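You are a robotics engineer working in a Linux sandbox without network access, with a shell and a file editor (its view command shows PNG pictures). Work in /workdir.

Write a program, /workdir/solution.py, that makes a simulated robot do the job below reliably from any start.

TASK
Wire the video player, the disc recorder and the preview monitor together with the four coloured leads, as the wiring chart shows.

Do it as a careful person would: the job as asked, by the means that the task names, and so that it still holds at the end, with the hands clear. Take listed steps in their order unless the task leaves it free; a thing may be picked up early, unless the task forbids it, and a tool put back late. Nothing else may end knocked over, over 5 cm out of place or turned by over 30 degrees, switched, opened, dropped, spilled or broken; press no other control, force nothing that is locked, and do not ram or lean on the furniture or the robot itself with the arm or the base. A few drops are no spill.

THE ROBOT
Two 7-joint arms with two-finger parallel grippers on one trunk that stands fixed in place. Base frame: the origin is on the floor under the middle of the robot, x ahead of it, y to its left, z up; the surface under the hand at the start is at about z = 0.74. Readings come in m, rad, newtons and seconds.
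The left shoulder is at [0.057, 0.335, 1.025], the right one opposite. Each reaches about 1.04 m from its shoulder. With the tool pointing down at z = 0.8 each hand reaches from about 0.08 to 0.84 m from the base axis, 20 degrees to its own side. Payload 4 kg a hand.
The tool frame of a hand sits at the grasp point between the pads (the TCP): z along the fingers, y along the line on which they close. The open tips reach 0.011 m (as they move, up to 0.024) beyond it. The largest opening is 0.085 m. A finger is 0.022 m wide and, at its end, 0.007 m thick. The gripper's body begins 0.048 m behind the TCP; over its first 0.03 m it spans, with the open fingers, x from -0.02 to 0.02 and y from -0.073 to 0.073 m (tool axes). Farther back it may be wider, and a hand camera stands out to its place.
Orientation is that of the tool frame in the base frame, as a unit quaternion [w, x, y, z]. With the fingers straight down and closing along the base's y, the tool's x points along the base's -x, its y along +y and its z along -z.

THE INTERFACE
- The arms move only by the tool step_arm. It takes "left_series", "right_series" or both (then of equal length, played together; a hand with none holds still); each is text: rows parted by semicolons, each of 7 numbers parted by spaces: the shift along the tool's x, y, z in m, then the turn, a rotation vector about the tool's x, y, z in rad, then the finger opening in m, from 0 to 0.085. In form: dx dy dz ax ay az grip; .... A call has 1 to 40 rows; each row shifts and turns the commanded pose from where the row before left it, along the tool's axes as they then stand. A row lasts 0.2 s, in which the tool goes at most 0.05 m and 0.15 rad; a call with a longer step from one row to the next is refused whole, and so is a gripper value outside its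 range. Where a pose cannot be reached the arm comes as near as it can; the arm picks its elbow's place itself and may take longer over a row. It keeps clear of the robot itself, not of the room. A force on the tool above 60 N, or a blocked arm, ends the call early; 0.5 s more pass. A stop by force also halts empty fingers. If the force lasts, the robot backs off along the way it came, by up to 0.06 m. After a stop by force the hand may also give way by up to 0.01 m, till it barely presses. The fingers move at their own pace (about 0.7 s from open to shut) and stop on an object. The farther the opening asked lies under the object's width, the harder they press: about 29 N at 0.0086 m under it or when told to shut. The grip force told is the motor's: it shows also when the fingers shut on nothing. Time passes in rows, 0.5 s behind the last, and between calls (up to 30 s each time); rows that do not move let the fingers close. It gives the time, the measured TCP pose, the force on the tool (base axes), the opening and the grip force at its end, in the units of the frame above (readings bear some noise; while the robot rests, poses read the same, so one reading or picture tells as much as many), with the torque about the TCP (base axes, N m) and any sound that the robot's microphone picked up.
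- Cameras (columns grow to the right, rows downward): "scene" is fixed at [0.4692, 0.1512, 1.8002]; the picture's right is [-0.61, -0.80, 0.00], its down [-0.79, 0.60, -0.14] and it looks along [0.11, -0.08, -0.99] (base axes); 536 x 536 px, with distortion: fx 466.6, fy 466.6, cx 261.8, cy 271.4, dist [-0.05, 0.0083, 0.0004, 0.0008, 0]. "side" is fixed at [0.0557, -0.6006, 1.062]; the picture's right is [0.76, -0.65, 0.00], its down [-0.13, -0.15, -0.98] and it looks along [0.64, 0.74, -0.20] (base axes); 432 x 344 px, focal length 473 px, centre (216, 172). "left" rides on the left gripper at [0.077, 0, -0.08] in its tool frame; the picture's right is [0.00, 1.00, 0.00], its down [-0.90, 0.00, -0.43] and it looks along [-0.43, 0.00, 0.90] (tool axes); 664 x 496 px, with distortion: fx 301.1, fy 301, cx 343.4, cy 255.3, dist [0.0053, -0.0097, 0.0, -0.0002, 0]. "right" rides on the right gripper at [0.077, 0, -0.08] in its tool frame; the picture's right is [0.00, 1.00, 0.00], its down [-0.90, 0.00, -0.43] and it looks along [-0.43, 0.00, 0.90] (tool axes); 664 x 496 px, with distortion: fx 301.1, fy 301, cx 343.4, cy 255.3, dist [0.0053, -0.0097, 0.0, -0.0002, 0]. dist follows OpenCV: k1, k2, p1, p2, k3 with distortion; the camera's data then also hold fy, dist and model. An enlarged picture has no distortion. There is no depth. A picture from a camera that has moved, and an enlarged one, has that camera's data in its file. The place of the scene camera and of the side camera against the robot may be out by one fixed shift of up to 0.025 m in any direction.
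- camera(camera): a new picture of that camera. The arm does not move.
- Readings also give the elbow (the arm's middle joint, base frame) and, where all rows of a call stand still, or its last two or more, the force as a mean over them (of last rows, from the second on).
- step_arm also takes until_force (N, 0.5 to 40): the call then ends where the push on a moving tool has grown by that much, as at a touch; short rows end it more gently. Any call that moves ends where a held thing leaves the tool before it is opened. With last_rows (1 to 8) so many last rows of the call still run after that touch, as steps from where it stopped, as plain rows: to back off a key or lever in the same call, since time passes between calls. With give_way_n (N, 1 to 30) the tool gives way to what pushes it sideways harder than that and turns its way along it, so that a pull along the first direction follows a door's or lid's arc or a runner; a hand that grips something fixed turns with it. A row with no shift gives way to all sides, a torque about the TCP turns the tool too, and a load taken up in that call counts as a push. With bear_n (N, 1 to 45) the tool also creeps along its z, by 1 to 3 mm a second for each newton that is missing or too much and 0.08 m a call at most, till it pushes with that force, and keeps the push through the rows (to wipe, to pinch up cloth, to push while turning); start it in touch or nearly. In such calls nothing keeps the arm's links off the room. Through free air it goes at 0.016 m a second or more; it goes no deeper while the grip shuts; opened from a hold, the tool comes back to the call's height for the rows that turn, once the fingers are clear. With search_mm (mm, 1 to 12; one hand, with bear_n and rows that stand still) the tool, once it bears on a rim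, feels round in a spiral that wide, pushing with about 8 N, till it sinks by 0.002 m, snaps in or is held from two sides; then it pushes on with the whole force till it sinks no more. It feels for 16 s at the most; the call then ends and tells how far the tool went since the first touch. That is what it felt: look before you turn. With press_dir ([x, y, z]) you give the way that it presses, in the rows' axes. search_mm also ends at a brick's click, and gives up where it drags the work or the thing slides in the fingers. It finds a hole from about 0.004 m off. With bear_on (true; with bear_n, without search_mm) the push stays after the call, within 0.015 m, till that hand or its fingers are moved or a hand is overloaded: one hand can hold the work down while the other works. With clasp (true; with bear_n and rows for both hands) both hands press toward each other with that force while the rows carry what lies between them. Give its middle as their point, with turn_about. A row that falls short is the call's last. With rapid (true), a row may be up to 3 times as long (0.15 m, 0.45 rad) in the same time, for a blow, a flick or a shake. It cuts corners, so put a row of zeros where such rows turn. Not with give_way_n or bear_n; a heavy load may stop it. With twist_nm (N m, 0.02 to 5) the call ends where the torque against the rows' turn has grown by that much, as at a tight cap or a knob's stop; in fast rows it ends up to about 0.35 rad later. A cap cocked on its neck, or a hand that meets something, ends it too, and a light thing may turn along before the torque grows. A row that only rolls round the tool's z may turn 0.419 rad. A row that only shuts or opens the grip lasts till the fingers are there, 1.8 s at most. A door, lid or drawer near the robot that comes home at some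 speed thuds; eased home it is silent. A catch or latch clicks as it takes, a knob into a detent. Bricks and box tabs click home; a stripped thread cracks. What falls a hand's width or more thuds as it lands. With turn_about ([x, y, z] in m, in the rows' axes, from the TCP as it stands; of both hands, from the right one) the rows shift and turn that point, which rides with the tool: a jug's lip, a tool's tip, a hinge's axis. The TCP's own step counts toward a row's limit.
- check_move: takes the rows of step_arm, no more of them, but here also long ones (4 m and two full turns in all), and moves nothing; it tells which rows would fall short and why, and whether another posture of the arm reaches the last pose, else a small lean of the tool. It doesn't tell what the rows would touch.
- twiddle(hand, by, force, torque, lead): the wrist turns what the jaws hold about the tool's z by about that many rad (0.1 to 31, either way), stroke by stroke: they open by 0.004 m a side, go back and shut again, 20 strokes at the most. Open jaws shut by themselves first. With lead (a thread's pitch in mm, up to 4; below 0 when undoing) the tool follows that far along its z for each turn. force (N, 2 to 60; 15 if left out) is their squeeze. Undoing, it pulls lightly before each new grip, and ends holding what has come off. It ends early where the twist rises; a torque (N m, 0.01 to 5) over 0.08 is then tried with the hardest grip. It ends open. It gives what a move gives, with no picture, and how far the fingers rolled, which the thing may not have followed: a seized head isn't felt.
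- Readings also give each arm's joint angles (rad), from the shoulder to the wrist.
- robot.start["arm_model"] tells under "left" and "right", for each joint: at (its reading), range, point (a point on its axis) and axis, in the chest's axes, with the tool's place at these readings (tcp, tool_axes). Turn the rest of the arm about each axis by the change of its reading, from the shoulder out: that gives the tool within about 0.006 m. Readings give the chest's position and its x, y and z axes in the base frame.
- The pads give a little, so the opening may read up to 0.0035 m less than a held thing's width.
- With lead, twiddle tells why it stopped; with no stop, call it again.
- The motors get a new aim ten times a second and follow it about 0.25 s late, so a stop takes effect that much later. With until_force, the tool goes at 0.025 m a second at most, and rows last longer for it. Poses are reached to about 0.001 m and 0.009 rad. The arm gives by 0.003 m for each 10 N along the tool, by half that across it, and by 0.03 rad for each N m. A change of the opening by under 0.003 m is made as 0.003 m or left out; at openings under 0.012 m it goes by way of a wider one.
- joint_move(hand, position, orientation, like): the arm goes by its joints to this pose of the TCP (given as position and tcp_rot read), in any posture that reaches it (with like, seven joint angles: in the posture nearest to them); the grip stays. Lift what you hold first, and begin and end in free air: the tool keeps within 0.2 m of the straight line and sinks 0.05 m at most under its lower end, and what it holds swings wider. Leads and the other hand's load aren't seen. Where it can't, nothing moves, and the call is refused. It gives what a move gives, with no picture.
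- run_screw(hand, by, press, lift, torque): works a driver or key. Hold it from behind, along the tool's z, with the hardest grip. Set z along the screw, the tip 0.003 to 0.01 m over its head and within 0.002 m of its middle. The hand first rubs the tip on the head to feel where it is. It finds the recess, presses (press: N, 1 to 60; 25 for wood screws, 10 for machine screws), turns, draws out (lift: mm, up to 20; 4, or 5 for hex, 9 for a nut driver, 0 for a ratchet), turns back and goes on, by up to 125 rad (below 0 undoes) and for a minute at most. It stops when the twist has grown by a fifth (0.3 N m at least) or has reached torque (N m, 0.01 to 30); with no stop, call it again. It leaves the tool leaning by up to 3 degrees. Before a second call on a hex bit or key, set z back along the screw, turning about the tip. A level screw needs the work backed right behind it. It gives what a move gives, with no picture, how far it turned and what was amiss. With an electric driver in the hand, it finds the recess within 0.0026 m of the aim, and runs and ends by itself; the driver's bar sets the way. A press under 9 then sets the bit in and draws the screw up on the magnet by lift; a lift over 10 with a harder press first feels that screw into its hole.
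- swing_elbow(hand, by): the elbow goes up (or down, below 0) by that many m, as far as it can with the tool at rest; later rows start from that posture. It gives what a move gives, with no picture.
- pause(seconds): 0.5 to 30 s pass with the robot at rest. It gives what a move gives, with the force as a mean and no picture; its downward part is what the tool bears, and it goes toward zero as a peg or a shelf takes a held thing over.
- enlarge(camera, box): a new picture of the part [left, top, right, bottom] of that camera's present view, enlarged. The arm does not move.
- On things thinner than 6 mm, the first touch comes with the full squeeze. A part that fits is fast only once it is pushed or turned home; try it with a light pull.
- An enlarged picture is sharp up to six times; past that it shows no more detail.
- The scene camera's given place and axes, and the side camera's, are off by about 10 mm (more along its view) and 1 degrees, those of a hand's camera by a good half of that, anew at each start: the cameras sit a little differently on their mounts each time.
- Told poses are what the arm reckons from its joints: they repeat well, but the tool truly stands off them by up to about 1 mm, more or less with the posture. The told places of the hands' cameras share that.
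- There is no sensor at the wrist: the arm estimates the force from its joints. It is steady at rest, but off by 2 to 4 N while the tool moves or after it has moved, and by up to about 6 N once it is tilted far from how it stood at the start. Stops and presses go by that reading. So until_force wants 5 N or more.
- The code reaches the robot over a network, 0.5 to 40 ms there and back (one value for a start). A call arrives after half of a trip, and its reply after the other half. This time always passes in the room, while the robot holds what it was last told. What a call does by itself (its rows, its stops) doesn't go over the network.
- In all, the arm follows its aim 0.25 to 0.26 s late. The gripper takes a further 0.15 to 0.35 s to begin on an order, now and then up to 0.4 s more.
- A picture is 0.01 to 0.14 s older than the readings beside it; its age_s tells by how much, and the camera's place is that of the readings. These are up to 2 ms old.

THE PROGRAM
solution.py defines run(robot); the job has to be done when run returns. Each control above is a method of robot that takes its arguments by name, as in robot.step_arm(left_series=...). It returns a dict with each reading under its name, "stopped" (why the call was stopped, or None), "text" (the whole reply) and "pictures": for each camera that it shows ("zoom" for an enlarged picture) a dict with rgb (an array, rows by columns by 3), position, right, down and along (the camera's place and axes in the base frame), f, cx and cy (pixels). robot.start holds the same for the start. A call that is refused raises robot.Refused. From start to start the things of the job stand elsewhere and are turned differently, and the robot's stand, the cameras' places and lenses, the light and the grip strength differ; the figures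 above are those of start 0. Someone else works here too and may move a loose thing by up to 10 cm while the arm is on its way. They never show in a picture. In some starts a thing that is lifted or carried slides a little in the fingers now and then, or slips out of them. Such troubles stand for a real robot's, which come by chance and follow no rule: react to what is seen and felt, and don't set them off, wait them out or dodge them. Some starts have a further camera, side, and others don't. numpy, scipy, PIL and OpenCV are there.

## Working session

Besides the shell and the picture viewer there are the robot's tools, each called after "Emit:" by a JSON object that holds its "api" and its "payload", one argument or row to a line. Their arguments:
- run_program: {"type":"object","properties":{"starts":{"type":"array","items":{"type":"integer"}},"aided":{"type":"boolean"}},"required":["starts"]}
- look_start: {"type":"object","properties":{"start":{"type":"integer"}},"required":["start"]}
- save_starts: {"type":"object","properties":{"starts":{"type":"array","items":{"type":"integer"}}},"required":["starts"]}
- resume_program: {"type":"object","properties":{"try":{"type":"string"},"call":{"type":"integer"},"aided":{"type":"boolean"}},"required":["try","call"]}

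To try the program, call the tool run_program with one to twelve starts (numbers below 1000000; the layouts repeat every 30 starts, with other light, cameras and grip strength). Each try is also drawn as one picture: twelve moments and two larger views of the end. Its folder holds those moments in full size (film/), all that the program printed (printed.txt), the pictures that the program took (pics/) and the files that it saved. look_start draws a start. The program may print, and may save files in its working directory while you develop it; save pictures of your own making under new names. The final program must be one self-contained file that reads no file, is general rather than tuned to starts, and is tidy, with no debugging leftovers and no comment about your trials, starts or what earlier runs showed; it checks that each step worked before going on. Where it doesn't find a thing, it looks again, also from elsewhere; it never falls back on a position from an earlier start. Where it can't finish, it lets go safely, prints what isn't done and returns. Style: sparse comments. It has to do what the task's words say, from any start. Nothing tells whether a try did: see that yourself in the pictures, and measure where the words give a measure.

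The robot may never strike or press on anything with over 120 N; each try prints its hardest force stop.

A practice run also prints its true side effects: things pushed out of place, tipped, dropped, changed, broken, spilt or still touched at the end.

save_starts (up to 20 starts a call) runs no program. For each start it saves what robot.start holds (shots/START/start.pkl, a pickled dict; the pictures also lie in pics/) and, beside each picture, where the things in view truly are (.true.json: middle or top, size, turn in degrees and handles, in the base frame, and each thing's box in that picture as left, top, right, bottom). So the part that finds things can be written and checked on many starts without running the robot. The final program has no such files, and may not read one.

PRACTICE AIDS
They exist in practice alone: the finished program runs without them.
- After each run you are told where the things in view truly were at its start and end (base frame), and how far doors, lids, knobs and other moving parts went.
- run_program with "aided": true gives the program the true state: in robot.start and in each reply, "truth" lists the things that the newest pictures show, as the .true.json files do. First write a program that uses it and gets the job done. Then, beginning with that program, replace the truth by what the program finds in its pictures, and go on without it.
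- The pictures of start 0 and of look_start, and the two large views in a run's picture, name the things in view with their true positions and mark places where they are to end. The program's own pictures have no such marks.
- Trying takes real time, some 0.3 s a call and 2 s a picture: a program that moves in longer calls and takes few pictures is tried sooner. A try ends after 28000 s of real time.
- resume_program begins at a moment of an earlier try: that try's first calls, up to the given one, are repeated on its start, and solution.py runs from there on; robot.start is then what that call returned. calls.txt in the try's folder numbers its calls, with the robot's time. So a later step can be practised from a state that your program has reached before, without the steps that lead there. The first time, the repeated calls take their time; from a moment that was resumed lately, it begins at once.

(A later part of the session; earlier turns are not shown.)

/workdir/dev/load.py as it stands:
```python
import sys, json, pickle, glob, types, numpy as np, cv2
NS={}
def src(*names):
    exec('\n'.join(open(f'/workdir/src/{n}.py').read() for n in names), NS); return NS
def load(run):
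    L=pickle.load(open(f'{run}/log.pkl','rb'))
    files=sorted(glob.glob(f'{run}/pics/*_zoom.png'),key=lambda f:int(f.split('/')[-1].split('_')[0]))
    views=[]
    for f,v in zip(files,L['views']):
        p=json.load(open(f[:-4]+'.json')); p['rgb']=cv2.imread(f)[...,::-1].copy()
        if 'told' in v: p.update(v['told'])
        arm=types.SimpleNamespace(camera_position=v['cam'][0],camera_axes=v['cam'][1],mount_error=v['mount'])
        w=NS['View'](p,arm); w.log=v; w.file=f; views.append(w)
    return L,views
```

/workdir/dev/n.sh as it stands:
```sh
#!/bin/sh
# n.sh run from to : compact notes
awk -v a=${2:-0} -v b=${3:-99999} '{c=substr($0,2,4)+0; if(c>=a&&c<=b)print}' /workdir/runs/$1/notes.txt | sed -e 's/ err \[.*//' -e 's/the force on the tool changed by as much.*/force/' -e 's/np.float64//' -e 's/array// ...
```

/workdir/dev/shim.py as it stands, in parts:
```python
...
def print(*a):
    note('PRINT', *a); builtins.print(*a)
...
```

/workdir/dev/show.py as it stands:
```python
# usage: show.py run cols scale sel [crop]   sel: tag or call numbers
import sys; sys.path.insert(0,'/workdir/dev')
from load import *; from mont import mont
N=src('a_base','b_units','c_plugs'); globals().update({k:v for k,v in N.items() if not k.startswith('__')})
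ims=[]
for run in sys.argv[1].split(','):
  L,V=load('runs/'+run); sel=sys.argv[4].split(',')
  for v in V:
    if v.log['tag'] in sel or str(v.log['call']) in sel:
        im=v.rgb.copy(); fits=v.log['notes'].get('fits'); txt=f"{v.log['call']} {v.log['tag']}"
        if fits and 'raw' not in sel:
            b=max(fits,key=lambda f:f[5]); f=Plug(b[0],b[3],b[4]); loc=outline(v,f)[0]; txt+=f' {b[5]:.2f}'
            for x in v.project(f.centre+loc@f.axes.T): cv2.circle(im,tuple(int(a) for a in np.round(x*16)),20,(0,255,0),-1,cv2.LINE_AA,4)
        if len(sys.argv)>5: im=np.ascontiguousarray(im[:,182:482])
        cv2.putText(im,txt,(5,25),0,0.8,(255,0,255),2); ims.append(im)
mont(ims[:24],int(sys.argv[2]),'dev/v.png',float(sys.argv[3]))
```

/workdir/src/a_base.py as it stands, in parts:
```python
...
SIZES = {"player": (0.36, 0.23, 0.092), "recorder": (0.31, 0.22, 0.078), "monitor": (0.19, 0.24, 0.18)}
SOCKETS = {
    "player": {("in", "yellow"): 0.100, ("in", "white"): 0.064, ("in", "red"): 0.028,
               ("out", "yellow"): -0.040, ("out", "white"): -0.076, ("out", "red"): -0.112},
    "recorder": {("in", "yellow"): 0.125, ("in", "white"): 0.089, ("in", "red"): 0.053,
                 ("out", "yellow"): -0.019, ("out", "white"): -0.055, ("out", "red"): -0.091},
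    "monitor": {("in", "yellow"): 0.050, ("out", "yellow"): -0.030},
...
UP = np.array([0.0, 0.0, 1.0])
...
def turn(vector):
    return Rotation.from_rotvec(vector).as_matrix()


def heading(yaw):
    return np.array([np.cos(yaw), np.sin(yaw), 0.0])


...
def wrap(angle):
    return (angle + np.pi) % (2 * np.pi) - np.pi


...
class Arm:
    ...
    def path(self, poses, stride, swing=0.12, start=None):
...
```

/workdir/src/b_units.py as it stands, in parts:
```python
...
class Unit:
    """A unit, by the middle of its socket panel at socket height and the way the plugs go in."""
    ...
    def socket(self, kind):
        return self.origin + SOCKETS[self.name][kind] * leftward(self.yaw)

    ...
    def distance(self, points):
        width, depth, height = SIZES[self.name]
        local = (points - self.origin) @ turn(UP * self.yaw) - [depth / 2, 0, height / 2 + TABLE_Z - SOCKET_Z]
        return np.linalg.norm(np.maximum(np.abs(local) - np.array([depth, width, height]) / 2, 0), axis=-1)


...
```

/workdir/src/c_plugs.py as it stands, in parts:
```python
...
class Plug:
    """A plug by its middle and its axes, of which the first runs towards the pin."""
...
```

View /workdir/runs/015_start1/film.png

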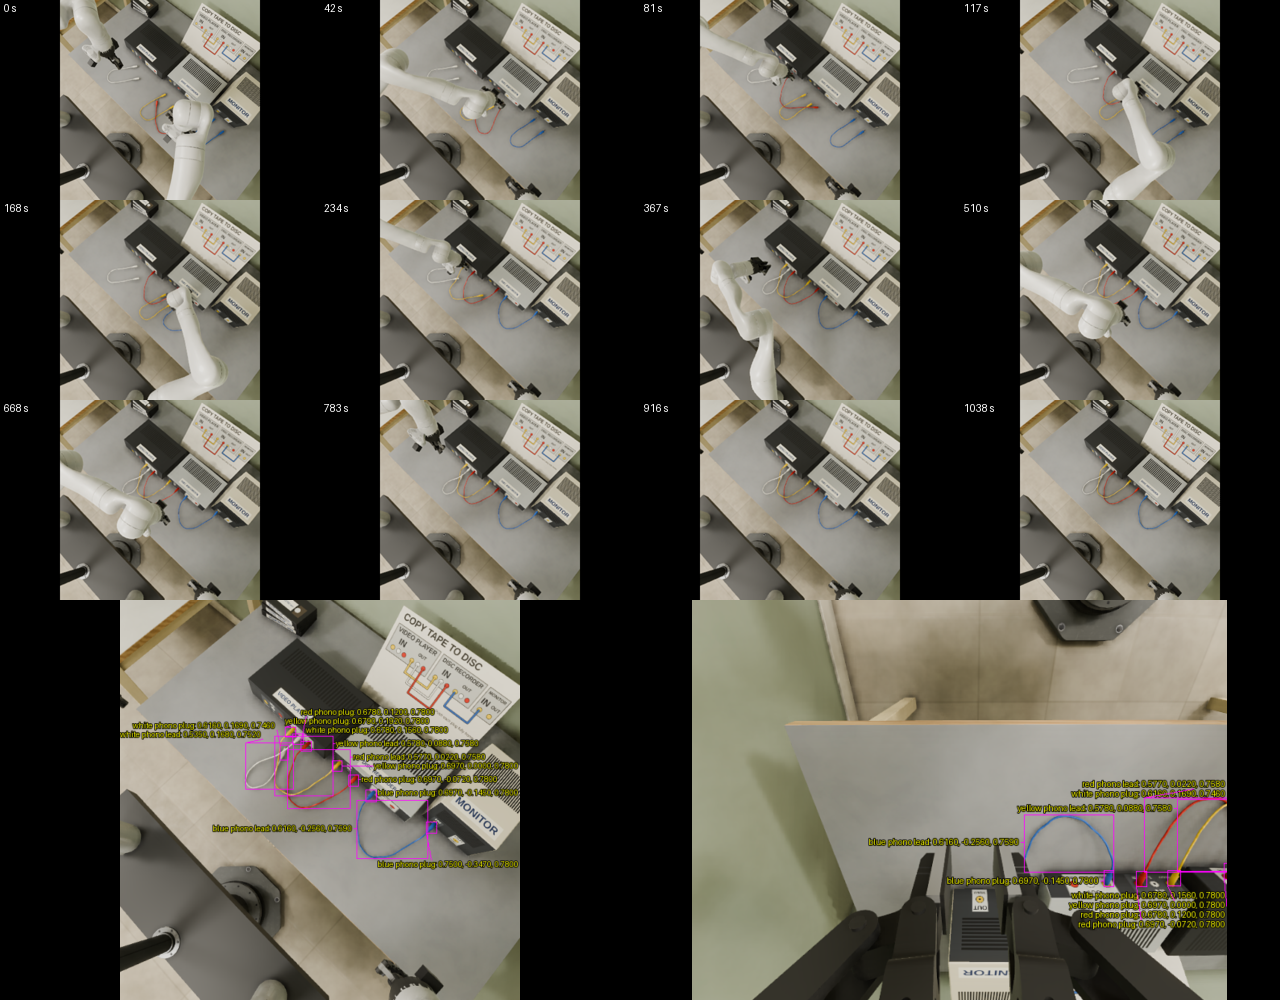

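```bash
cd /workdir && python - <<'EOF'
import sys; sys.path.insert(0,'dev')
from load import *
N=src('a_base','b_units','c_plugs')
L,V=load('runs/015_start1')
print([(v.log['call'],v.log['tag']) for v in V if 250<v.log['call']<312])
EOF
for r in 3 5 6 18; do echo == $r; dev/n.sh 015_start$r 0 9999 150 | grep -vE " held | gap | unit | push |picked|views: $|three units" | head -42; done
```

```text
[(253, 'survey'), (257, 'survey'), (260, 'sight_plug'), (265, 'recheck'), (267, 'recheck'), (269, 'recheck'), (271, 'locate'), (272, 'recheck'), (286, 'sight_seat'), (289, 'survey'), (292, 'survey'), (296, 'survey'), (300, 'survey'), (301, 'survey'), (304, 'survey'), (305, 'survey'), (309, 'survey'), (310, 'survey')]
== 3
[ 17 16s] check right_series right hand would fall short: row 2, 3 (row 2: joint 3, 7 at its end (1 is at the shoulder); short by 0.018 m and 0.192 ra
[ 54 58s] survey 2 views: y(0.56,0.16,5,c0.0) y(0.57,0.07,10,c0.0) w(0.58,0.21,-15,c0.0) w(0.59,0.30,-15,c0.0) r(0.60,-0.16,-15,c0.0) r(0.62,-0.07,-15
[ 56 61s] MOVE right yellow [0.57 0.07] 10.0 tilt 22.0 -> ('recorder', 'in', 'yellow') cost 3.55
[ 73 82s] step_arm stopped: stopped in row 9 (right hand): force
[ 73 82s] enter [-7.2 0.2 -0.6] [4.5 0.2 0.4] F [-0.1 2.3 1.2]
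[ 91 99s] survey 2 views: y(0.56,0.16,35,c0.0)
[ 92 99s] MOVE left yellow [0.56 0.16] 35.0 tilt 22.0 -> ('player', 'out', 'yellow') cost 0.18
[111 119s] enter [-7.7 0.2 0.4] [ 4.9 -0.7 0.3] F [-3. 3.6 2.5]
[128 133s] survey 2 views: w(0.59,0.30,-15,c0.0) w(0.57,0.21,-10,c0.7) r(0.60,-0.16,-15,c0.0) r(0.62,-0.07,-15,c0.0) b(0.53,-0.17,-15,c0.0) b(0.55,-0.
[129 133s] MOVE left red [ 0.62 -0.07] -15.0 tilt 22.0 -> ('player', 'out', 'red') cost 3.28
[148 153s] enter [-7.8 -0.1 0.9] [ 7. -0.2 0.4] F [-2. 0.5 2.2]
[162 164s] survey 1 views: r(0.59,-0.13,-60,c0.0)
[164 169s] MOVE right red [ 0.59 -0.13] -60.0 tilt 22.0 -> ('recorder', 'in', 'red') cost 0.17
[179 187s] enter [-6.5 0. 0.5] [ 6.4 0.2 -0.7] F [-4.9 -2.1 0.2]
[198 204s] survey 3 views: w(0.59,0.30,-10,c0.0) w(0.57,0.21,-10,c0.9) b(0.53,-0.17,-35,c0.0) b(0.59,-0.00,-10,c2.0)
[200 206s] MOVE right blue [ 0.53 -0.17] -35.0 tilt 28.0 -> ('monitor', 'in', 'yellow') cost 3.90
[215 223s] step_arm stopped: stopped in row 4 (right hand): force
[217 225s] step_arm stopped: stopped in row 4 (right hand): force
[219 228s] step_arm stopped: stopped in row 5 (right hand): force
[221 230s] step_arm stopped: stopped in row 4 (right hand): force
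[223 233s] step_arm stopped: stopped in row 6 (right hand): force
[223 233s] PRINT Trying again: the blue plug does not find its socket
[237 250s] survey 3 views: w(0.59,0.30,-10,c0.0) w(0.57,0.21,-10,c0.7) b(0.63,-0.26,-25,c0.0) b(0.58,0.02,65,c0.0)
[239 252s] MOVE right blue [ 0.63 -0.26] -25.0 tilt 28.0 -> ('monitor', 'in', 'yellow') cost 3.16
[258 272s] step_arm stopped: stopped in row 4 (right hand): force
[260 274s] step_arm stopped: stopped in row 3 (right hand): force
[262 276s] step_arm stopped: stopped in row 4 (right hand): force
[264 279s] step_arm stopped: stopped in row 4 (right hand): force
[266 281s] step_arm stopped: stopped in row 3 (right hand): force
[266 281s] PRINT Trying again: the blue plug does not find its socket
[280 297s] survey 3 views: w(0.59,0.30,-10,c0.0) w(0.57,0.21,-10,c0.4) b(0.63,-0.30,-35,c0.0) b(0.58,0.02,65,c0.0)
[282 300s] MOVE right blue [ 0.63 -0.3 ] -35.0 tilt 28.0 -> ('monitor', 'in', 'yellow') cost 3.16
[297 316s] step_arm stopped: stopped in row 8 (right hand): force
[299 319s] step_arm stopped: stopped in row 8 (right hand): force
[299 319s] enter [-6.7 0.1 -0.1] [0.3 0.2 0.5] [5.4 0.2 1.2] F [ 5.3 0.4 -0.5]
[316 333s] survey 2 views: b(0.58,0.02,75,c0.0)
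[318 337s] MOVE left blue [0.58 0.02] 75.0 tilt 22.0 -> ('recorder', 'out', 'yellow') cost 0.31
[326 350s] PRINT Trying again: the left hand was stopped: fell short
[333 360s] survey 1 views: b(0.59,-0.10,30,c0.0)
[335 364s] MOVE right blue [ 0.59 -0.1 ] 30.0 tilt 22.0 -> ('recorder', 'out', 'yellow') cost 0.13
[352 383s] step_arm stopped: stopped in row 7 (right hand): force
[354 387s] enter [-7. -0.1 0. ] [-2.8 -0. -0.2] [ 5. -0. 1.8] F [-5.2 -0.1 0.6]
== 5
[ 56 58s] survey 2 views: y(0.48,-0.01,-20,c0.3) y(0.50,0.07,-20,c2.0) w(0.51,0.26,-30,c0.0) w(0.55,0.34,-30,c0.0) r(0.56,-0.05,-10,c0.0) r(0.59,0.04,
[ 57 58s] MOVE left blue [ 0.5 -0.12] 30.0 tilt 22.0 -> ('recorder', 'out', 'yellow') cost 3.61
[ 76 80s] enter [-8. -0.2 -0.2] [ 4.3 -0.6 -0.7] F [-5. 3. 2.5]
[ 90 91s] survey 1 views: b(0.55,-0.20,-35,c0.0)
[ 92 95s] MOVE right blue [ 0.55 -0.2 ] -35.0 tilt 28.0 -> ('monitor', 'in', 'yellow') cost 0.19
[111 117s] enter [-6.7 0. 0.3] [5.8 0.5 0.2] F [-6.9 0.2 1.7]
[129 134s] survey 3 views: y(0.48,-0.01,-25,c0.6) y(0.50,0.07,-20,c2.0) w(0.51,0.26,-30,c0.0) w(0.55,0.34,-30,c0.0) r(0.58,0.04,-10,c0.0) r(0.56,-0.04
[130 134s] MOVE left red [0.58 0.04] -10.0 tilt 22.0 -> ('player', 'out', 'red') cost 3.71
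[149 154s] enter [-8.3 -0.6 0.2] [5.9 0.3 0. ] F [-7. 1.3 -0.9]
[161 165s] survey 1 views: r(0.55,-0.04,-45,c0.0)
[163 169s] MOVE right red [ 0.55 -0.04] -45.0 tilt 22.0 -> ('recorder', 'in', 'red') cost 0.16
[178 187s] enter [-6.9 0.4 0.1] [ 6.3 0.5 -0.6] F [-5.9 -2.1 1.5]
[197 204s] survey 3 views: y(0.51,0.08,-20,c2.0) y(0.54,0.06,5,c2.0) w(0.51,0.26,-30,c0.0) w(0.55,0.34,-30,c0.0)
[198 204s] MOVE left white [0.51 0.26] -30.0 tilt 22.0 -> ('recorder', 'in', 'white') cost 4.29
[217 226s] enter [-8.6 -0.4 0.2] [ 4.9 0. -0.5] F [-5. 1.2 1.1]
[229 237s] survey 1 views: w(0.53,0.28,55,c0.0)
[230 237s] MOVE left white [0.53 0.28] 55.0 tilt 22.0 -> ('player', 'out', 'white') cost 0.15
[249 257s] enter [-8.3 -0.2 -0.1] [6.1 0.1 0.1] F [-4.5 -0.9 0. ]
[264 269s] survey 2 views: y(0.51,0.08,-25,c2.0) y(0.54,0.06,10,c2.0)
[265 269s] MOVE left yellow [0.51 0.08] -25.0 tilt 22.0 -> ('player', 'out', 'yellow') cost 9.39
[269 276s] step_arm stopped: stopped in row 5 (left hand): force
[279 287s] survey 2 views: y(0.56,0.15,25,c0.0) y(0.51,0.25,40,c2.0)
[280 287s] MOVE left yellow [0.56 0.15] 25.0 tilt 22.0 -> ('recorder', 'in', 'yellow') cost 3.75
[288 297s] PRINT Trying again: the left hand was stopped: fell short
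[295 308s] survey 1 views: y(0.55,0.17,0,c0.0) y(0.49,0.08,-5,c2.0)
[296 308s] MOVE left yellow [0.55 0.17] 0.0 tilt 22.0 -> ('player', 'out', 'yellow') cost 4.79
[311 326s] enter [-8.6 0.2 -0.6] [5.9 1.1 0.2] F [-4.1 2.4 1.9]
[469 468s] survey 7 views: y(0.63,0.15,-170,c0.0)
[471 472s] MOVE right yellow [0.63 0.15] -170.0 tilt 22.0 -> ('relay', ([0.51, 0.03]), (271.7)) cost 1.51
[473 477s] PRINT Trying again: the yellow plug is not where it was
[708 688s] survey 9 views: y(0.63,0.16,-90,c0.4)
[943 899s] survey 9 views: y(0.63,0.16,-90,c0.4)
[1154 1096s] survey 9 views: y(0.63,0.16,-90,c0.4)
[1549 1461s] survey 9 views: y(0.63,0.16,-90,c0.5)
[1654 1559s] survey 9 views: y(0.63,0.16,-90,c0.4)
[1990 1872s] survey 7 views: y(0.32,-0.03,-90,c0.6)
[1992 1874s] MOVE right yellow [ 0.32 -0.03] -90.0 tilt 22.0 -> ('recorder', 'in', 'yellow') cost 1.09
[1994 1878s] PRINT Trying again: the yellow plug is not where it was
[2100 1969s] check right_series right hand would fall short: row 2, 3 (row 2: joint 3, 7 at its end (1 is at the shoulder); short by 0.096 m and 0.035
[2101 1969s] check right_series right hand would fall short: row 2, 3 (row 2: joint 3, 7 at its end (1 is at the shoulder); short by 0.083 m and 0.087
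[2145 2016s] survey 9 views: y(0.31,-0.03,-90,c0.6)
[2146 2016s] MOVE left yellow [ 0.31 -0.03] -90.0 tilt 22.0 -> ('recorder', 'in', 'yellow') cost 2.15
== 6
[ 17 15s] check right_series right hand would fall short: row 2, 3 (row 2: joint 3, 7 at its end (1 is at the shoulder); short by 0.017 m and 0.175 ra
[ 52 51s] survey 2 views: y(0.49,-0.03,-10,c0.0) y(0.51,0.06,-10,c0.0) w(0.49,0.15,-40,c0.0) w(0.54,0.22,-35,c0.0) r(0.59,-0.10,-10,c0.0) r(0.61,-0.02
[ 54 54s] MOVE right blue [ 0.54 -0.34] 25.0 tilt 28.0 -> ('monitor', 'in', 'yellow') cost 3.80
[ 69 72s] step_arm stopped: stopped in row 9 (right hand): force
[ 71 74s] step_arm stopped: stopped in row 4 (right hand): force
[ 73 76s] step_arm stopped: stopped in row 4 (right hand): force
[ 75 79s] step_arm stopped: stopped in row 4 (right hand): force
[ 77 82s] step_arm stopped: stopped in row 7 (right hand): force
[ 77 82s] PRINT Trying again: the blue plug does not find its socket
[ 91 98s] survey 3 views: y(0.49,-0.03,-10,c0.0) y(0.51,0.06,-10,c0.0) w(0.49,0.15,-35,c0.0) w(0.54,0.22,-35,c0.0) r(0.59,-0.10,-10,c0.0) r(0.61,-0.01
[ 93 100s] MOVE right blue [ 0.6 -0.23] -5.0 tilt 22.0 -> ('recorder', 'out', 'yellow') cost 3.54
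[108 117s] enter [-5.6 -0.6 0.1] [ 8.6 -0.2 -1. ] F [-5.2 0.4 -0.6]
[120 126s] survey 1 views: b(0.58,-0.32,-35,c0.0)
[121 126s] MOVE right blue [ 0.58 -0.32] -35.0 tilt 28.0 -> ('monitor', 'in', 'yellow') cost 0.16
[136 142s] step_arm stopped: stopped in row 7 (right hand): force
[138 145s] step_arm stopped: stopped in row 6 (right hand): force
[140 147s] step_arm stopped: stopped in row 5 (right hand): force
[142 150s] step_arm stopped: stopped in row 4 (right hand): force
[144 153s] step_arm stopped: stopped in row 7 (right hand): force
[144 153s] PRINT Trying again: the blue plug does not find its socket
[151 160s] survey 1 views: b(0.58,-0.33,-35,c0.0)
[152 160s] MOVE right blue [ 0.58 -0.33] -35.0 tilt 5.0 -> ('relay', ([ 0.57, -0.32]), (-27.6)) cost 1.86
[164 174s] survey 1 views: b(0.58,-0.32,-30,c0.0)
[165 174s] MOVE right blue [ 0.58 -0.32] -30.0 tilt 28.0 -> ('monitor', 'in', 'yellow') cost 3.16
[180 190s] step_arm stopped: stopped in row 7 (right hand): force
[182 193s] step_arm stopped: stopped in row 6 (right hand): force
[184 195s] step_arm stopped: stopped in row 4 (right hand): force
[186 197s] step_arm stopped: stopped in row 4 (right hand): force
[188 200s] step_arm stopped: stopped in row 7 (right hand): force
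[188 200s] PRINT Trying again: the blue plug does not find its socket
[195 208s] survey 1 views: b(0.59,-0.29,-30,c0.0)
[196 208s] MOVE right blue [ 0.59 -0.29] -30.0 tilt 28.0 -> ('monitor', 'in', 'yellow') cost 0.16
[211 224s] step_arm stopped: stopped in row 9 (right hand): force
[212 225s] step_arm stopped: stopped in row 3 (right hand): force
[214 228s] step_arm stopped: stopped in row 6 (right hand): force
[216 230s] step_arm stopped: stopped in row 5 (right hand): force
[218 232s] step_arm stopped: stopped in row 3 (right hand): force
[220 235s] step_arm stopped: stopped in row 7 (right hand): force
[220 235s] PRINT Trying again: the blue plug does not find its socket
[227 243s] survey 1 views: b(0.58,-0.32,-35,c0.0)
[237 252s] survey 3 views: y(0.49,-0.03,-10,c0.0) y(0.51,0.06,-10,c0.0) w(0.49,0.15,-35,c0.0) w(0.54,0.22,-35,c0.0) r(0.59,-0.10,-10,c0.0) r(0.61,-0.0
[238 252s] MOVE left red [ 0.61 -0.01] -10.0 tilt 22.0 -> ('player', 'out', 'red') cost 4.38
== 18
[ 30 41s] check left_series left hand would fall short: row 2, 3 (row 2: joint 1, 7 at its end (1 is at the shoulder); short by 0.013 m and 0.105 rad;
[ 31 41s] check left_series left hand would fall short: row 2, 3 (row 2: joint 1 at its end (1 is at the shoulder); short by 0.01 m and 0.0 rad; anoth
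[ 31 41s] PRINT Trying again: the player's sockets were not seen
[ 78 85s] check left_series left hand would fall short: row 2, 3 (row 2: joint 1 at its end (1 is at the shoulder); short by 0.021 m and 0.0 rad; anot
[ 81 89s] survey 3 views: y(0.47,0.55,40,c0.0) y(0.41,0.62,40,c0.0) w(0.34,0.55,50,c2.0) w(0.41,0.49,50,c2.0) r(0.56,0.41,75,c0.0) r(0.65,0.39,75,c0.0
[ 82 89s] MOVE left blue [0.72 0.28] 45.0 tilt 22.0 -> ('recorder', 'out', 'yellow') cost 3.63
[ 97 108s] enter [-7.3 0.1 0. ] [ 7.1 0.4 -0.3] F [-3.3 1.8 -0.5]
[110 120s] survey 1 views: b(0.75,0.23,-10,c0.0)
[111 120s] MOVE left blue [0.75 0.23] -10.0 tilt 28.0 -> ('monitor', 'in', 'yellow') cost 0.29
[130 140s] enter [-7.3 0.4 -0.5] [7. 1.2 0.4] F [-4.4 2.2 1.6]
[147 154s] check left_series left hand would fall short: row 2, 3 (row 2: joint 1 at its end (1 is at the shoulder); short by 0.021 m and 0.0 rad; ano
[150 158s] survey 3 views: y(0.47,0.55,40,c0.0) y(0.41,0.62,40,c0.0) w(0.34,0.55,50,c2.0) w(0.41,0.49,50,c2.0) r(0.56,0.41,75,c0.0) r(0.65,0.39,75,c0.
[151 158s] MOVE left yellow [0.47 0.55] 40.0 tilt 22.0 -> ('recorder', 'in', 'yellow') cost 4.20
[166 176s] enter [-8. -0. -0.2] [ 6.2 0.7 -1. ] F [-4. 1.6 1.8]
[177 184s] check left_series left hand would fall short: row 2, 3 (row 2: joint 1 at its end (1 is at the shoulder); short by 0.025 m and 0.035 rad; a
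[180 187s] survey 1 views: y(0.41,0.62,55,c0.0)
[181 187s] check left_series left hand would fall short: row 6, 7 (row 6: joint 1 at its end (1 is at the shoulder); short by 0.031 m and 0.087 rad; a
[182 187s] check left_series left hand would fall short: row 6, 7 (row 6: joint 1 at its end (1 is at the shoulder); short by 0.031 m and 0.087 rad; a
[183 187s] check left_series left hand would fall short: row 2, 3, 4, 5 (row 2: joint 1 at its end (1 is at the shoulder); short by 0.006 m and 0.0 ra
[184 187s] check left_series left hand would fall short: row 2, 3, 4, 5 (row 2: joint 1 at its end (1 is at the shoulder); short by 0.006 m and 0.0 ra
[185 187s] MOVE left yellow [0.41 0.62] 55.0 tilt 22.0 -> ('relay', ([0.51, 0.4 ]), (41.8)) cost 1.45
[195 200s] check left_series left hand would fall short: row 2, 3 (row 2: joint 1 at its end (1 is at the shoulder); short by 0.016 m and 0.017 rad; a
[198 203s] survey 1 views: y(0.47,0.52,65,c0.0)
[199 203s] check left_series left hand would fall short: row 6, 7 (row 6: joint 1 at its end (1 is at the shoulder); short by 0.03 m and 0.07 rad; ano
[200 203s] check left_series left hand would fall short: row 6, 7 (row 6: joint 1 at its end (1 is at the shoulder); short by 0.026 m and 0.052 rad; a
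[201 203s] check left_series left hand would fall short: row 6, 7 (row 6: joint 1 at its end (1 is at the shoulder); short by 0.03 m and 0.07 rad; ano
[202 203s] check left_series left hand would fall short: row 6, 7 (row 6: joint 1 at its end (1 is at the shoulder); short by 0.026 m and 0.052 rad; a
[203 203s] MOVE left yellow [0.47 0.52] 65.0 tilt 5.0 -> ('relay', ([0.51, 0.4 ]), (41.8)) cost 1.09
[215 218s] survey 1 views: y(0.47,0.51,65,c0.0)
[216 218s] check left_series left hand would fall short: row 6, 7 (row 6: joint 1 at its end (1 is at the shoulder); short by 0.03 m and 0.052 rad; an
[217 218s] check left_series left hand would fall short: row 6, 7 (row 6: joint 1 at its end (1 is at the shoulder); short by 0.027 m and 0.052 rad; a
[218 218s] MOVE left yellow [0.47 0.51] 65.0 tilt 5.0 -> ('relay', ([0.46, 0.46]), (87.6)) cost 3.15
[230 233s] survey 1 views: y(0.46,0.47,80,c0.0)
[231 233s] check left_series left hand would fall short: row 6, 7 (row 6: joint 1 at its end (1 is at the shoulder); short by 0.028 m and 0.087 rad; a
[232 233s] check left_series left hand would fall short: row 6, 7 (row 6: joint 1 at its end (1 is at the shoulder); short by 0.025 m and 0.07 rad; an
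[233 233s] check left_series left hand would fall short: row 6, 7 (row 6: joint 1 at its end (1 is at the shoulder); short by 0.028 m and 0.087 rad; a
[234 233s] check left_series left hand would fall short: row 6, 7 (row 6: joint 1 at its end (1 is at the shoulder); short by 0.025 m and 0.07 rad; an
[235 233s] MOVE left yellow [0.46 0.47] 80.0 tilt 5.0 -> ('relay', ([0.46, 0.46]), (87.6)) cost 1.15
[247 247s] survey 1 views: y(0.46,0.47,80,c0.0)
[248 247s] check left_series left hand would fall short: row 6, 7 (row 6: joint 1 at its end (1 is at the shoulder); short by 0.028 m and 0.087 rad; a
[249 247s] check left_series left hand would fall short: row 6, 7 (row 6: joint 1 at its end (1 is at the shoulder); short by 0.025 m and 0.07 rad; an
[250 247s] MOVE left yellow [0.46 0.47] 80.0 tilt 5.0 -> ('relay', ([0.46, 0.46]), (87.6)) cost 3.15
```

```bash
cd /workdir && dev/n.sh 015_start6 54 69 | tail -6; dev/n.sh 015_start3 200 215 | tail -6;  sed -n '66,71p' runs/015_start6/calls.txt | cut -c1-260; python dev/show.py 015_start6 3 0.8 61,63,64,128,130,131; ls runs/015_start6/film
```

```text
[ 54 54s] MOVE right blue [ 0.54 -0.34] 25.0 tilt 28.0 -> ('monitor', 'in', 'yellow') cost 3.80
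[ 59 61s] picked c [-1.8 0. 25.1] tilt 28.0 yaw -0.0 w 12.4 F 25.2 [-2. -2. 1.] q 1.00/2
[ 61 64s] held c [-1.8 0.8 24.8] tilt 27.9 yaw 0.3 w 12.4 q 0.83/1
[ 63 66s] unit monitor 2 rings; moved [0.7 1.5 0.3] 0.0 z 779.9 miss 0.1
[ 64 66s] held c [-1.7 0.8 24.6] tilt 27.8 yaw 0.3 w 12.4 q 0.85/1
[ 69 72s] step_arm stopped: stopped in row 9 (right hand): force
[200 206s] MOVE right blue [ 0.53 -0.17] -35.0 tilt 28.0 -> ('monitor', 'in', 'yellow') cost 3.90
[205 214s] picked c [-1.4 0. 23.7] tilt 28.4 yaw -0.0 w 12.5 F 44.0 [1. 0. 0.] q 1.00/2
[207 216s] held c [ 0.2 0.5 24.9] tilt 28.6 yaw -0.4 w 12.5 q 0.79/1
[209 218s] unit monitor 2 rings; moved [-0.4 0.1 -0.2] 0.1 z 776.3 miss 0.1
[210 218s] held c [-0.1 0.5 25.5] tilt 28.7 yaw -0.6 w 12.5 q 0.75/1
[215 223s] step_arm stopped: stopped in row 4 (right hand): force
66 67.6 s step_arm
67 68.5 s step_arm
68 69.4 s step_arm
69 71.7 s step_arm
70 72.6 s step_arm
71 73.9 s step_arm
00_0s.png
01_51s.png
02_87s.png
03_142s.png
04_200s.png
05_314s.png
06_434s.png
07_629s.png
08_739s.png
09_914s.png
10_1070s.png
11_1308s.png
```

View /workdir/dev/v.png

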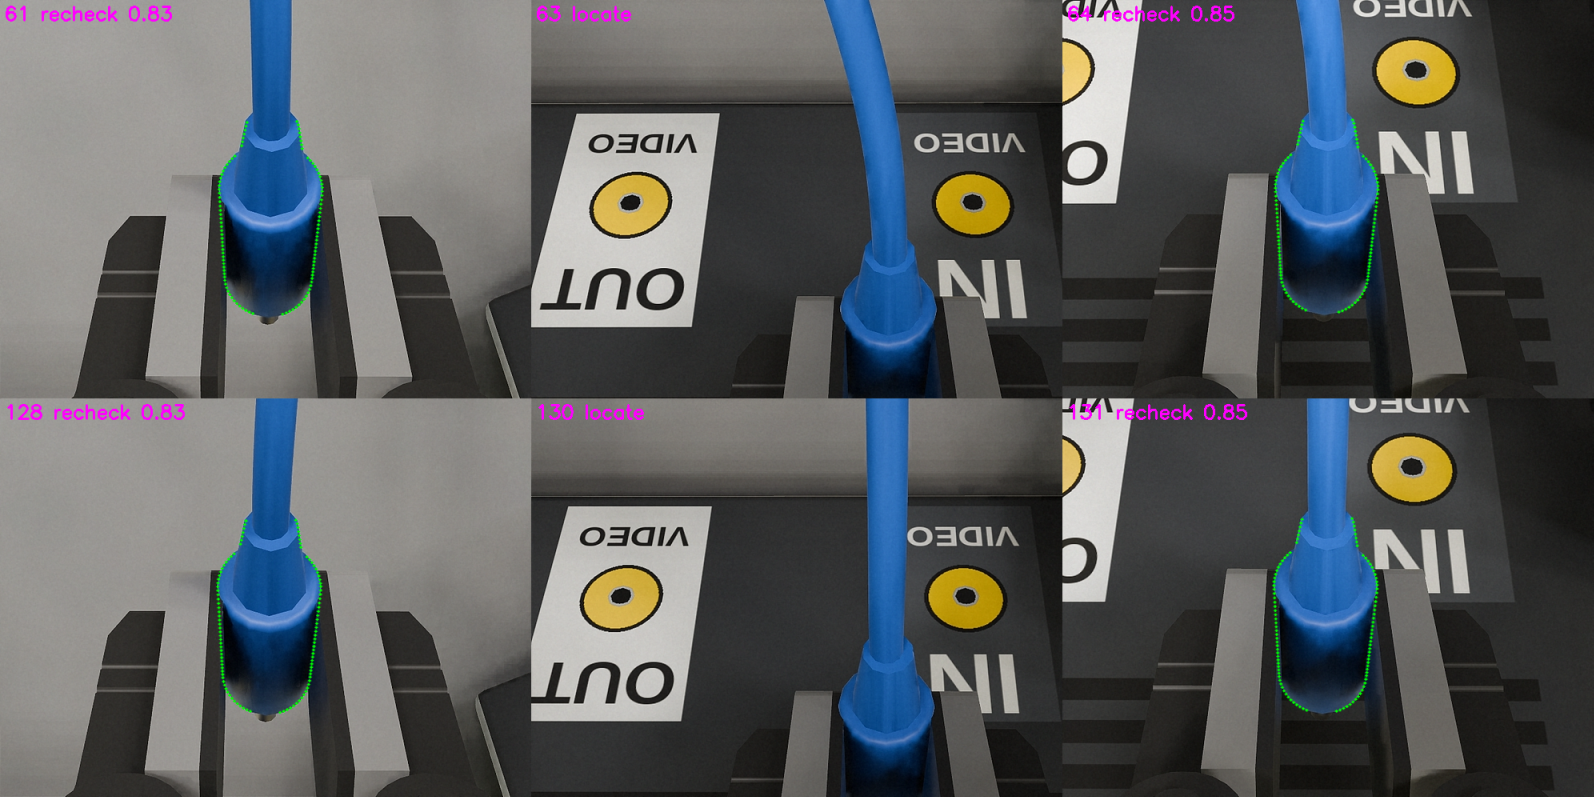

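```bash
cd /workdir && python - <<'EOF'
import sys; sys.path.insert(0,'dev')
from load import *
L=pickle.load(open('runs/015_start6/log.pkl','rb'))
for v in L['views']:
    if v['call'] in (63,64): print(v['call'],[t for t in v['truth']])
import glob
for f in glob.glob('shots/6/pics/*scene.true.json'): print([t for t in json.load(open(f)) if 'monitor' in t['name']] if isinstance(json.load(open(f)),list) else list(json.load(open(f))))
EOF
```

```text
63 [{'name': 'white phono lead', 'centre': [0.421, 0.26, 0.743], 'corners': [[0.398, 0.322, 0.742], [0.348, 0.279, 0.742], [0.47, 0.167, 0.746], [0.524, 0.239, 0.746]], 'top_z': 0.746}, {'name': 'white phono plug', 'centre': [0.544, 0.224, 0.746], 'size': [0.012, 0.012, 0.054], 'yaw': -127.0, 'tilt': 90, 'foot_top_z': [0.74, 0.752]}, {'name': 'white phono plug', 'centre': [0.49, 0.152, 0.746], 'size': [0.012, 0.012, 0.054], 'yaw': -127.0, 'tilt': 90, 'foot_top_z': [0.74, 0.752]}, {'name': 'yellow phono lead', 'centre': [0.385, 0.036, 0.744], 'corners': [[0.326, 0.08, 0.742], [0.318, 0.014, 0.742], [0.47, -0.027, 0.747], [0.487, 0.062, 0.746]], 'top_z': 0.747}, {'name': 'yellow phono plug', 'centre': [0.512, 0.057, 0.746], 'size': [0.012, 0.012, 0.054], 'yaw': -101.0, 'tilt': 90, 'foot_top_z': [0.74, 0.752]}, {'name': 'yellow phono plug', 'centre': [0.495, -0.032, 0.746], 'size': [0.012, 0.012, 0.054], 'yaw': -101.0, 'tilt': 89, 'foot_top_z': [0.739, 0.754]}, {'name': 'red phono lead', 'centre': [0.482, -0.035, 0.743], 'corners': [[0.423, 0.008, 0.742], [0.409, -0.049, 0.742], [0.566, -0.098, 0.746], [0.584, -0.009, 0.746]], 'top_z': 0.746}, {'name': 'red phono plug', 'centre': [0.608, -0.014, 0.746], 'size': [0.012, 0.012, 0.054], 'yaw': -101.0, 'tilt': 90, 'foot_top_z': [0.74, 0.752]}, {'name': 'red phono plug', 'centre': [0.591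, -0.102, 0.746], 'size': [0.012, 0.012, 0.054], 'yaw': -101.0, 'tilt': 90, 'foot_top_z': [0.74, 0.752]}, {'name': 'blue phono lead', 'centre': [0.508, -0.287, 0.78], 'corners': [[0.578, -0.232, 0.746], [0.443, -0.272, 0.746], [0.444, -0.32, 0.771], [0.613, -0.319, 0.845]], 'top_z': 0.845}, {'name': 'blue phono plug', 'centre': [0.603, -0.231, 0.746], 'size': [0.012, 0.012, 0.054], 'yaw': -89.0, 'tilt': 90, 'foot_top_z': [0.738, 0.755]}, {'name': 'blue phono plug', 'centre': [0.635, -0.33, 0.845], 'size': [0.012, 0.012, 0.054], 'yaw': -117.0, 'tilt': 90, 'foot_top_z': [0.839, 0.852]}, {'name': 'preview monitor', 'centre': [0.777, -0.436, 0.83], 'size': [0.19, 0.24, 0.18], 'yaw': -118.0, 'tilt': 0, 'foot_top_z': [0.74, 0.92]}, {'name': 'disc recorder', 'centre': [0.77, -0.125, 0.779], 'size': [0.31, 0.22, 0.078], 'yaw': -90.0, 'tilt': 0, 'foot_top_z': [0.74, 0.818]}]
64 [{'name': 'white phono lead', 'centre': [0.421, 0.26, 0.743], 'corners': [[0.398, 0.322, 0.742], [0.348, 0.279, 0.742], [0.47, 0.167, 0.746], [0.524, 0.239, 0.746]], 'top_z': 0.746}, {'name': 'white phono plug', 'centre': [0.544, 0.224, 0.746], 'size': [0.012, 0.012, 0.054], 'yaw': -127.0, 'tilt': 90, 'foot_top_z': [0.74, 0.752]}, {'name': 'white phono plug', 'centre': [0.49, 0.152, 0.746], 'size': [0.012, 0.012, 0.054], 'yaw': -127.0, 'tilt': 90, 'foot_top_z': [0.74, 0.752]}, {'name': 'yellow phono lead', 'centre': [0.385, 0.036, 0.744], 'corners': [[0.326, 0.08, 0.742], [0.318, 0.014, 0.742], [0.47, -0.027, 0.747], [0.487, 0.062, 0.746]], 'top_z': 0.747}, {'name': 'yellow phono plug', 'centre': [0.512, 0.057, 0.746], 'size': [0.012, 0.012, 0.054], 'yaw': -101.0, 'tilt': 90, 'foot_top_z': [0.74, 0.752]}, {'name': 'yellow phono plug', 'centre': [0.495, -0.032, 0.746], 'size': [0.012, 0.012, 0.054], 'yaw':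 -101.0, 'tilt': 89, 'foot_top_z': [0.739, 0.754]}, {'name': 'red phono lead', 'centre': [0.482, -0.035, 0.743], 'corners': [[0.423, 0.008, 0.742], [0.409, -0.049, 0.742], [0.566, -0.098, 0.746], [0.584, -0.009, 0.746]], 'top_z': 0.746}, {'name': 'red phono plug', 'centre': [0.608, -0.014, 0.746], 'size': [0.012, 0.012, 0.054], 'yaw': -101.0, 'tilt': 90, 'foot_top_z': [0.74, 0.752]}, {'name': 'red phono plug', 'centre': [0.591, -0.102, 0.746], 'size': [0.012, 0.012, 0.054], 'yaw': -101.0, 'tilt': 90, 'foot_top_z': [0.74, 0.752]}, {'name': 'blue phono lead', 'centre': [0.508, -0.286, 0.78], 'corners': [[0.578, -0.231, 0.746], [0.443, -0.271, 0.747], [0.44, -0.317, 0.769], [0.613, -0.319, 0.845]], 'top_z': 0.845}, {'name': 'blue phono plug', 'centre': [0.603, -0.231, 0.746], 'size': [0.012, 0.012, 0.054], 'yaw': -89.0, 'tilt': 90, 'foot_top_z': [0.738, 0.755]}, {'name': 'blue phono plug', 'centre': [0.635, -0.33, 0.846], 'size': [0.012, 0.012, 0.054], 'yaw': -117.0, 'tilt': 90, 'foot_top_z': [0.839, 0.852]}, {'name': 'preview monitor', 'centre': [0.777, -0.436, 0.83], 'size': [0.19, 0.24, 0.18], 'yaw': -118.0, 'tilt': 0, 'foot_top_z': [0.74, 0.92]}, {'name': 'disc recorder', 'centre': [0.77, -0.125, 0.779], 'size': [0.31, 0.22, 0.078], 'yaw': -90.0, 'tilt': 0, 'foot_top_z': [0.74, 0.818]}]
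['time_s', 'things']
```

```bash
cd /workdir && cat > dev/t_aim.py <<'EOF'
import sys; sys.path.insert(0,'/workdir/dev')
from load import *
N=src('a_base','b_units','c_plugs'); globals().update({k:v for k,v in N.items() if not k.startswith('__')})
np.set_printoptions(suppress=True,precision=1,linewidth=200)
NAMES={'player':'video player','recorder':'disc recorder','monitor':'preview monitor'}
for run in sys.argv[1:]:
    L=pickle.load(open(f'runs/{run}/log.pkl','rb'))['views']
    notes=open(f'runs/{run}/notes.txt').read().splitlines()
    print('==',run,[l.split('miss')[1] for l in notes if 'unit' in l and '[' in l.split('miss')[-1]][:2])
    for i,v in enumerate(L):
        if v['tag']=='recheck' and L[i-1]['tag']=='locate':
            f=max(v['notes']['fits'],key=lambda f:f[5]); p=Plug(f[0],f[3],f[4])
            T=min([t for t in v['truth'] if 'plug' in t['name']],key=lambda t:np.linalg.norm(p.centre-t['centre']))
            name=min(v['units'],key=lambda n:Unit(n,*v['units'][n]).distance(p.centre)); u=Unit(name,*v['units'][name])
            U=[t for w in L[max(0,i-3):i+3] for t in w['truth'] if t['name']==NAMES[name]]
            kind=min(SOCKETS[name],key=lambda k:np.linalg.norm(u.socket(k)-p.centre))
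            F=turn(UP*u.yaw); pe=(p.centre-T['centre'])@F*1e3
            if U:
                yaw=np.radians(U[0]['yaw']+90); yaw=u.yaw if abs(wrap(u.yaw-yaw))<np.radians(0.5) else yaw+np.radians(0.5)*np.sign(wrap(u.yaw-yaw))
                o=np.array(U[0]['centre'])-heading(yaw)*SIZES[name][1]/2; o[2]=0.78
                se=(u.socket(kind)-Unit(name,o,yaw).socket(kind))@F*1e3
            else: se=np.array([np.nan,np.nan,(u.origin[2]-0.78)*1e3])
            res=[l for l in notes if int(l[1:5].strip().split()[0])>v['call'] and ('enter' in l or 'PRINT' in l)]
            res=res[0] if res else ''
            print(v['call'],v['side'][0],p.colour[0],name[:3],f'q{f[5]:.2f} plug',pe,'sock',se,'miss',se-pe,'tries',res.count('[')-3 if 'enter' in res else 'FAIL')
EOF
python dev/t_aim.py 015_start6 015_start3 015_start0 015_start2 | cut -c1-150
```

```text
== 015_start6 [' 0.2 [-0.1 -0.1 -0. ] [-2.2  1.5  3.2]', ' 0.2 [ 0.6 -0.1  0. ] [0.3 0.  2.4]']
64 r b mon q0.85 plug [ 1.3  0.7 -0.6] sock [ 0.4  0.3 -0.1] miss [-0.8 -0.4  0.5] tries FAIL
103 r b rec q0.89 plug [ 0.2  0.5 -0.1] sock [-0.5  0.   0.7] miss [-0.7 -0.5  0.8] tries 1
131 r b mon q0.85 plug [ 0.9  0.7 -0.1] sock [ 0.5  0.1 -0. ] miss [-0.4 -0.6  0.1] tries FAIL
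175 r b mon q0.85 plug [ 0.6  0.7 -0. ] sock [ 0.7  0.5 -0. ] miss [ 0.1 -0.2 -0. ] tries FAIL
206 r b mon q0.93 plug [ 1.1  0.3 -0.4] sock [ 0.3  0.8 -0. ] miss [-0.8  0.6  0.4] tries FAIL
248 l r pla q0.85 plug [-0.4  0.2 -0.6] sock [ 0.4 -1.  -0.7] miss [ 0.9 -1.2 -0.1] tries 1
277 r r rec q0.91 plug [ 1.   1.1 -0.1] sock [ 1.4  0.6 -0.8] miss [ 0.5 -0.6 -0.6] tries 1
433 l w rec q0.46 plug [-0.5 -0.5  0.3] sock [-0.2 -0.3 -1.1] miss [ 0.2  0.3 -1.4] tries 1
529 r b mon q0.90 plug [0.9 0.1 0.3] sock [0.8 0.3 0.2] miss [-0.1  0.2 -0.1] tries 1
844 l w pla q0.65 plug [ 0.8  0.2 -1.8] sock [-0.2 -1.  -0.8] miss [-1.  -1.2  0.9] tries 1
906 r y pla q0.98 plug [ 0.2 -0.3 -0.5] sock [ 1.3 -1.  -0.8] miss [ 1.1 -0.7 -0.3] tries 1Traceback (most recent call last):
  File "/workdir/dev/t_aim.py", line 9, in <module>
    print('==',run,[l.split('miss')[1] for l in notes if 'unit' in l and '[' in l.split('miss')[-1]][:2])
                    ~~~~~~~~~~~~~~~^^^
IndexError: list index out of range
```

```bash
cd /workdir && sed -i "s/if 'unit' in l and '\[' in l.split('miss')\[-1\]/if ' miss ' in l and '[' in l.split('miss')[-1]/" dev/t_aim.py && python dev/t_aim.py 015_start3 | cut -c1-150; dev/n.sh 015_start6 519 545 | grep -v check; python -c "
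import cv2; im=cv2.imread('runs/015_start6/film/03_142s.png'); print(im.shape); cv2.imwrite('dev/v.png',cv2.resize(im,None,fx=2,fy=2,interpolation=cv2.INTER_CUBIC))"
```

```text
== 015_start3 [' 0.1 [ 0.3 -0.1  0.4] [ 0.8  1.8 -4.4]', ' 0.2 [ 0.4 -0.6  0.4] [-1.2  0.7  2.3]']
68 r y rec q0.73 plug [-2.  -0.4 -1.5] sock [ 0.8 -0.1 -4. ] miss [ 2.9  0.3 -2.5] tries 1
106 l y pla q0.68 plug [-0.3  0.9 -1. ] sock [-0.4  1.  -0.9] miss [-0.1  0.1  0.1] tries 1
143 l r pla q0.70 plug [-0.6  0.8 -0.5] sock [-0.1  0.9 -0.9] miss [ 0.6  0.  -0.4] tries 1
174 r r rec q0.85 plug [-1.3  0.3 -1.7] sock [-0.7 -0.7 -2.1] miss [ 0.6 -1.1 -0.5] tries 1
210 r b mon q0.75 plug [-1.2 -0.3 -2.2] sock [ 0.4 -0.1 -3.7] miss [ 1.7  0.3 -1.5] tries FAIL
253 r b mon q0.66 plug [-0.7 -0.9 -0.8] sock [ 1.1 -0.  -3.2] miss [ 1.8  0.9 -2.4] tries FAIL
292 r b mon q0.76 plug [-1.1 -0.3 -2.2] sock [ 0.7 -0.5 -3.7] miss [ 1.8 -0.2 -1.5] tries 2
347 r b rec q0.70 plug [-0.8 -0.4 -2.8] sock [ 1.4 -2.  -4.2] miss [ 2.1 -1.5 -1.4] tries 2
388 l w rec q0.60 plug [-0.6  0.8 -0.4] sock [-0.1  0.4 -1.3] miss [ 0.5 -0.4 -0.8] tries 3
427 l w pla q0.72 plug [-4.1  1.4 -8.5] sock [ 0.2  0.9 -1.1] miss [ 4.4 -0.5  7.5] tries FAIL
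[519 563s] MOVE right blue [ 0.56 -0.27] -55.0 tilt 28.0 -> ('monitor', 'in', 'yellow') cost 0.19
[524 570s] picked c [-1.7 0. 25.9] tilt 28.2 yaw 0.0 w 12.4 F 25.6 [ 1. -3. 2.] q 1.00/2
[526 572s] held c [-1.7 0.8 25.8] tilt 28.2 yaw 0.8 w 12.4 q 0.90/1
[528 574s] unit monitor 2 rings; moved [1. 1.5 0.7] 0.0 z 780.2 miss 0.1
[529 574s] held c [-1.7 0.9 25.7] tilt 28.1 yaw 1.3 w 12.4 q 0.90/1
[534 580s] enter [-6.4 0.3 0.7] [ 7.4 0. -0.5] F [-5.9 1.4 1.2]
[543 589s] push 7.4/6 7.9/8 8.5/10 9.0/12 9.2/14 9.8/17 side [-1.6 2.4] SNAP
[544 589s] gap monitor in yellow -0.0 q 1.00/1
(400, 640, 3)
```

View /workdir/dev/v.png

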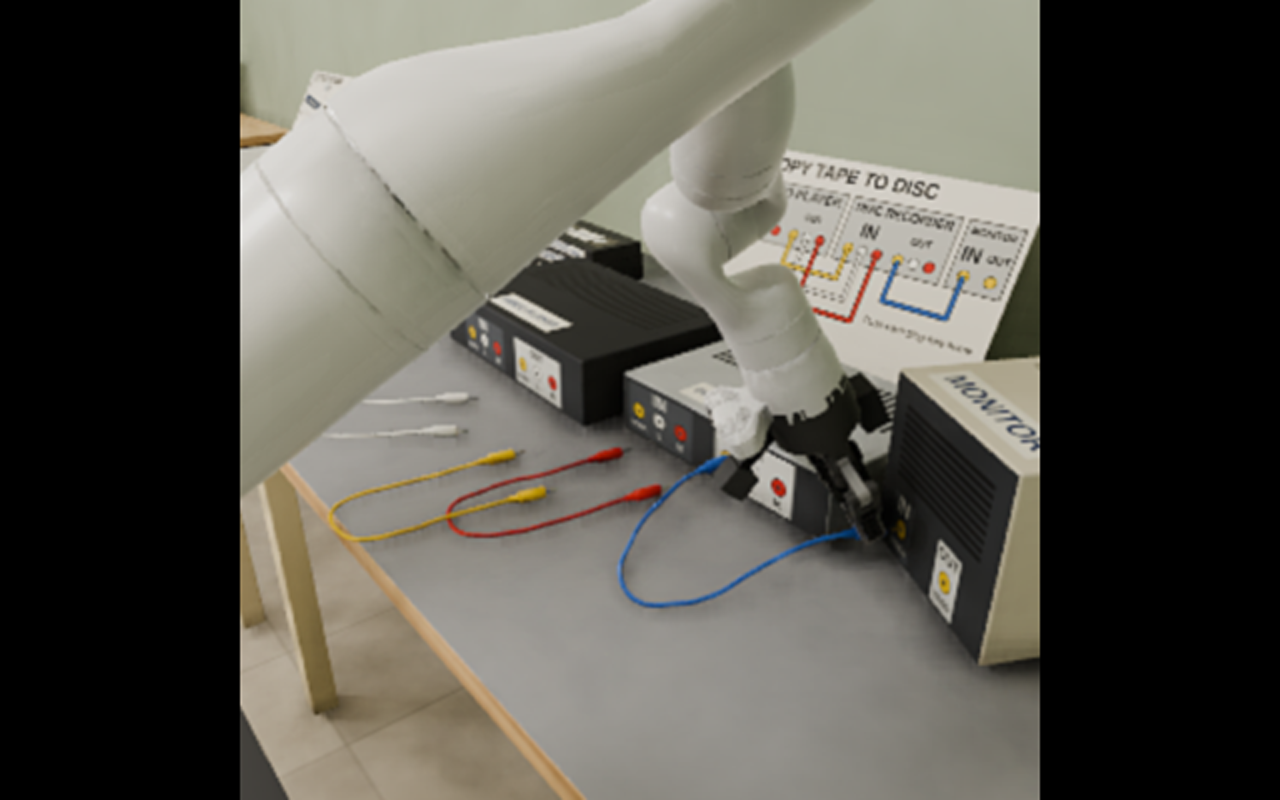

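```bash
cd /workdir && python - <<'EOF'
import pickle
L=pickle.load(open('runs/015_start6/log.pkl','rb'))['views']
print([v['units']['monitor'] for v in L if v['call']==64])
EOF
cat > solution.py <<'EOF'
import numpy as np
from scipy.spatial.transform import Rotation as R
np.set_printoptions(suppress=True,precision=1,linewidth=200)
def run(robot):
    S='right'; st=dict(robot.start)
    def meas():
        w,x,y,z=st[S+'_tcp_rot']; return np.array(st[S+'_position']),R.from_quat([x,y,z,w]).as_matrix()
    p0,A=meas(); yaw=np.radians(-27.6); F=R.from_rotvec([0,0,yaw]).as_matrix()
    aim=[p0.copy()]
    def go(q,n=1,**k):
        t=p0+F@np.array(q)*1e-3; d=A.T@(t-aim[0])/n
        r=robot.step_arm(right_series='; '.join([' '.join(f'{v:.6f}' for v in d)+' 0 0 0 0']*n),**k); st.update(r)
        aim[0]=meas()[0] if r['stopped'] else t
        return r
    def here(): return (meas()[0]-p0)@F*1e3
    def force(): return np.array(st[S+'_ft_force'])@F
    print('f0',force())
    for l,u in [(0,0),(1,0),(-1,0),(0,1),(0,-1),(1,1),(-1,1),(1,-1),(-1,-1),(2,0),(-2,0),(0,2),(0,-2)]:
        go([here()[0]-8 if here()[0]>4 else 0,*here()[1:]],2); go([0,l,u],2); a=here(); f=force()
        r=go([16,l,u],8,until_force=10)
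        print((l,u),'from',a,'to',here(),'dF',force()-f,'stop' if r['stopped'] else '')
    for l,u in [(0,0),(3,0),(-2,-2),(0,3)]:
        go([here()[0]-8 if here()[0]>4 else 0,*here()[1:]],2); go([0,*here()[1:]],2); go([0,l,u],2); go([5,l,u],2); t=st['clock']
        r=robot.step_arm(right_series='; '.join(['0 0 0 0 0 0 0']*3),bear_n=9,search_mm=5,press_dir=(A.T@F[:,0]).tolist()); st.update(r); aim[0]=meas()[0]
        print('search',(l,u),here(),force(),round(st['clock']-t,1),str(r['stopped'])[:200])
    print(r['text'][:600])
EOF
```

```text
[(array([ 0.67120819, -0.38030728,  0.77990865]), np.float64(-0.4824327258887506))]
```

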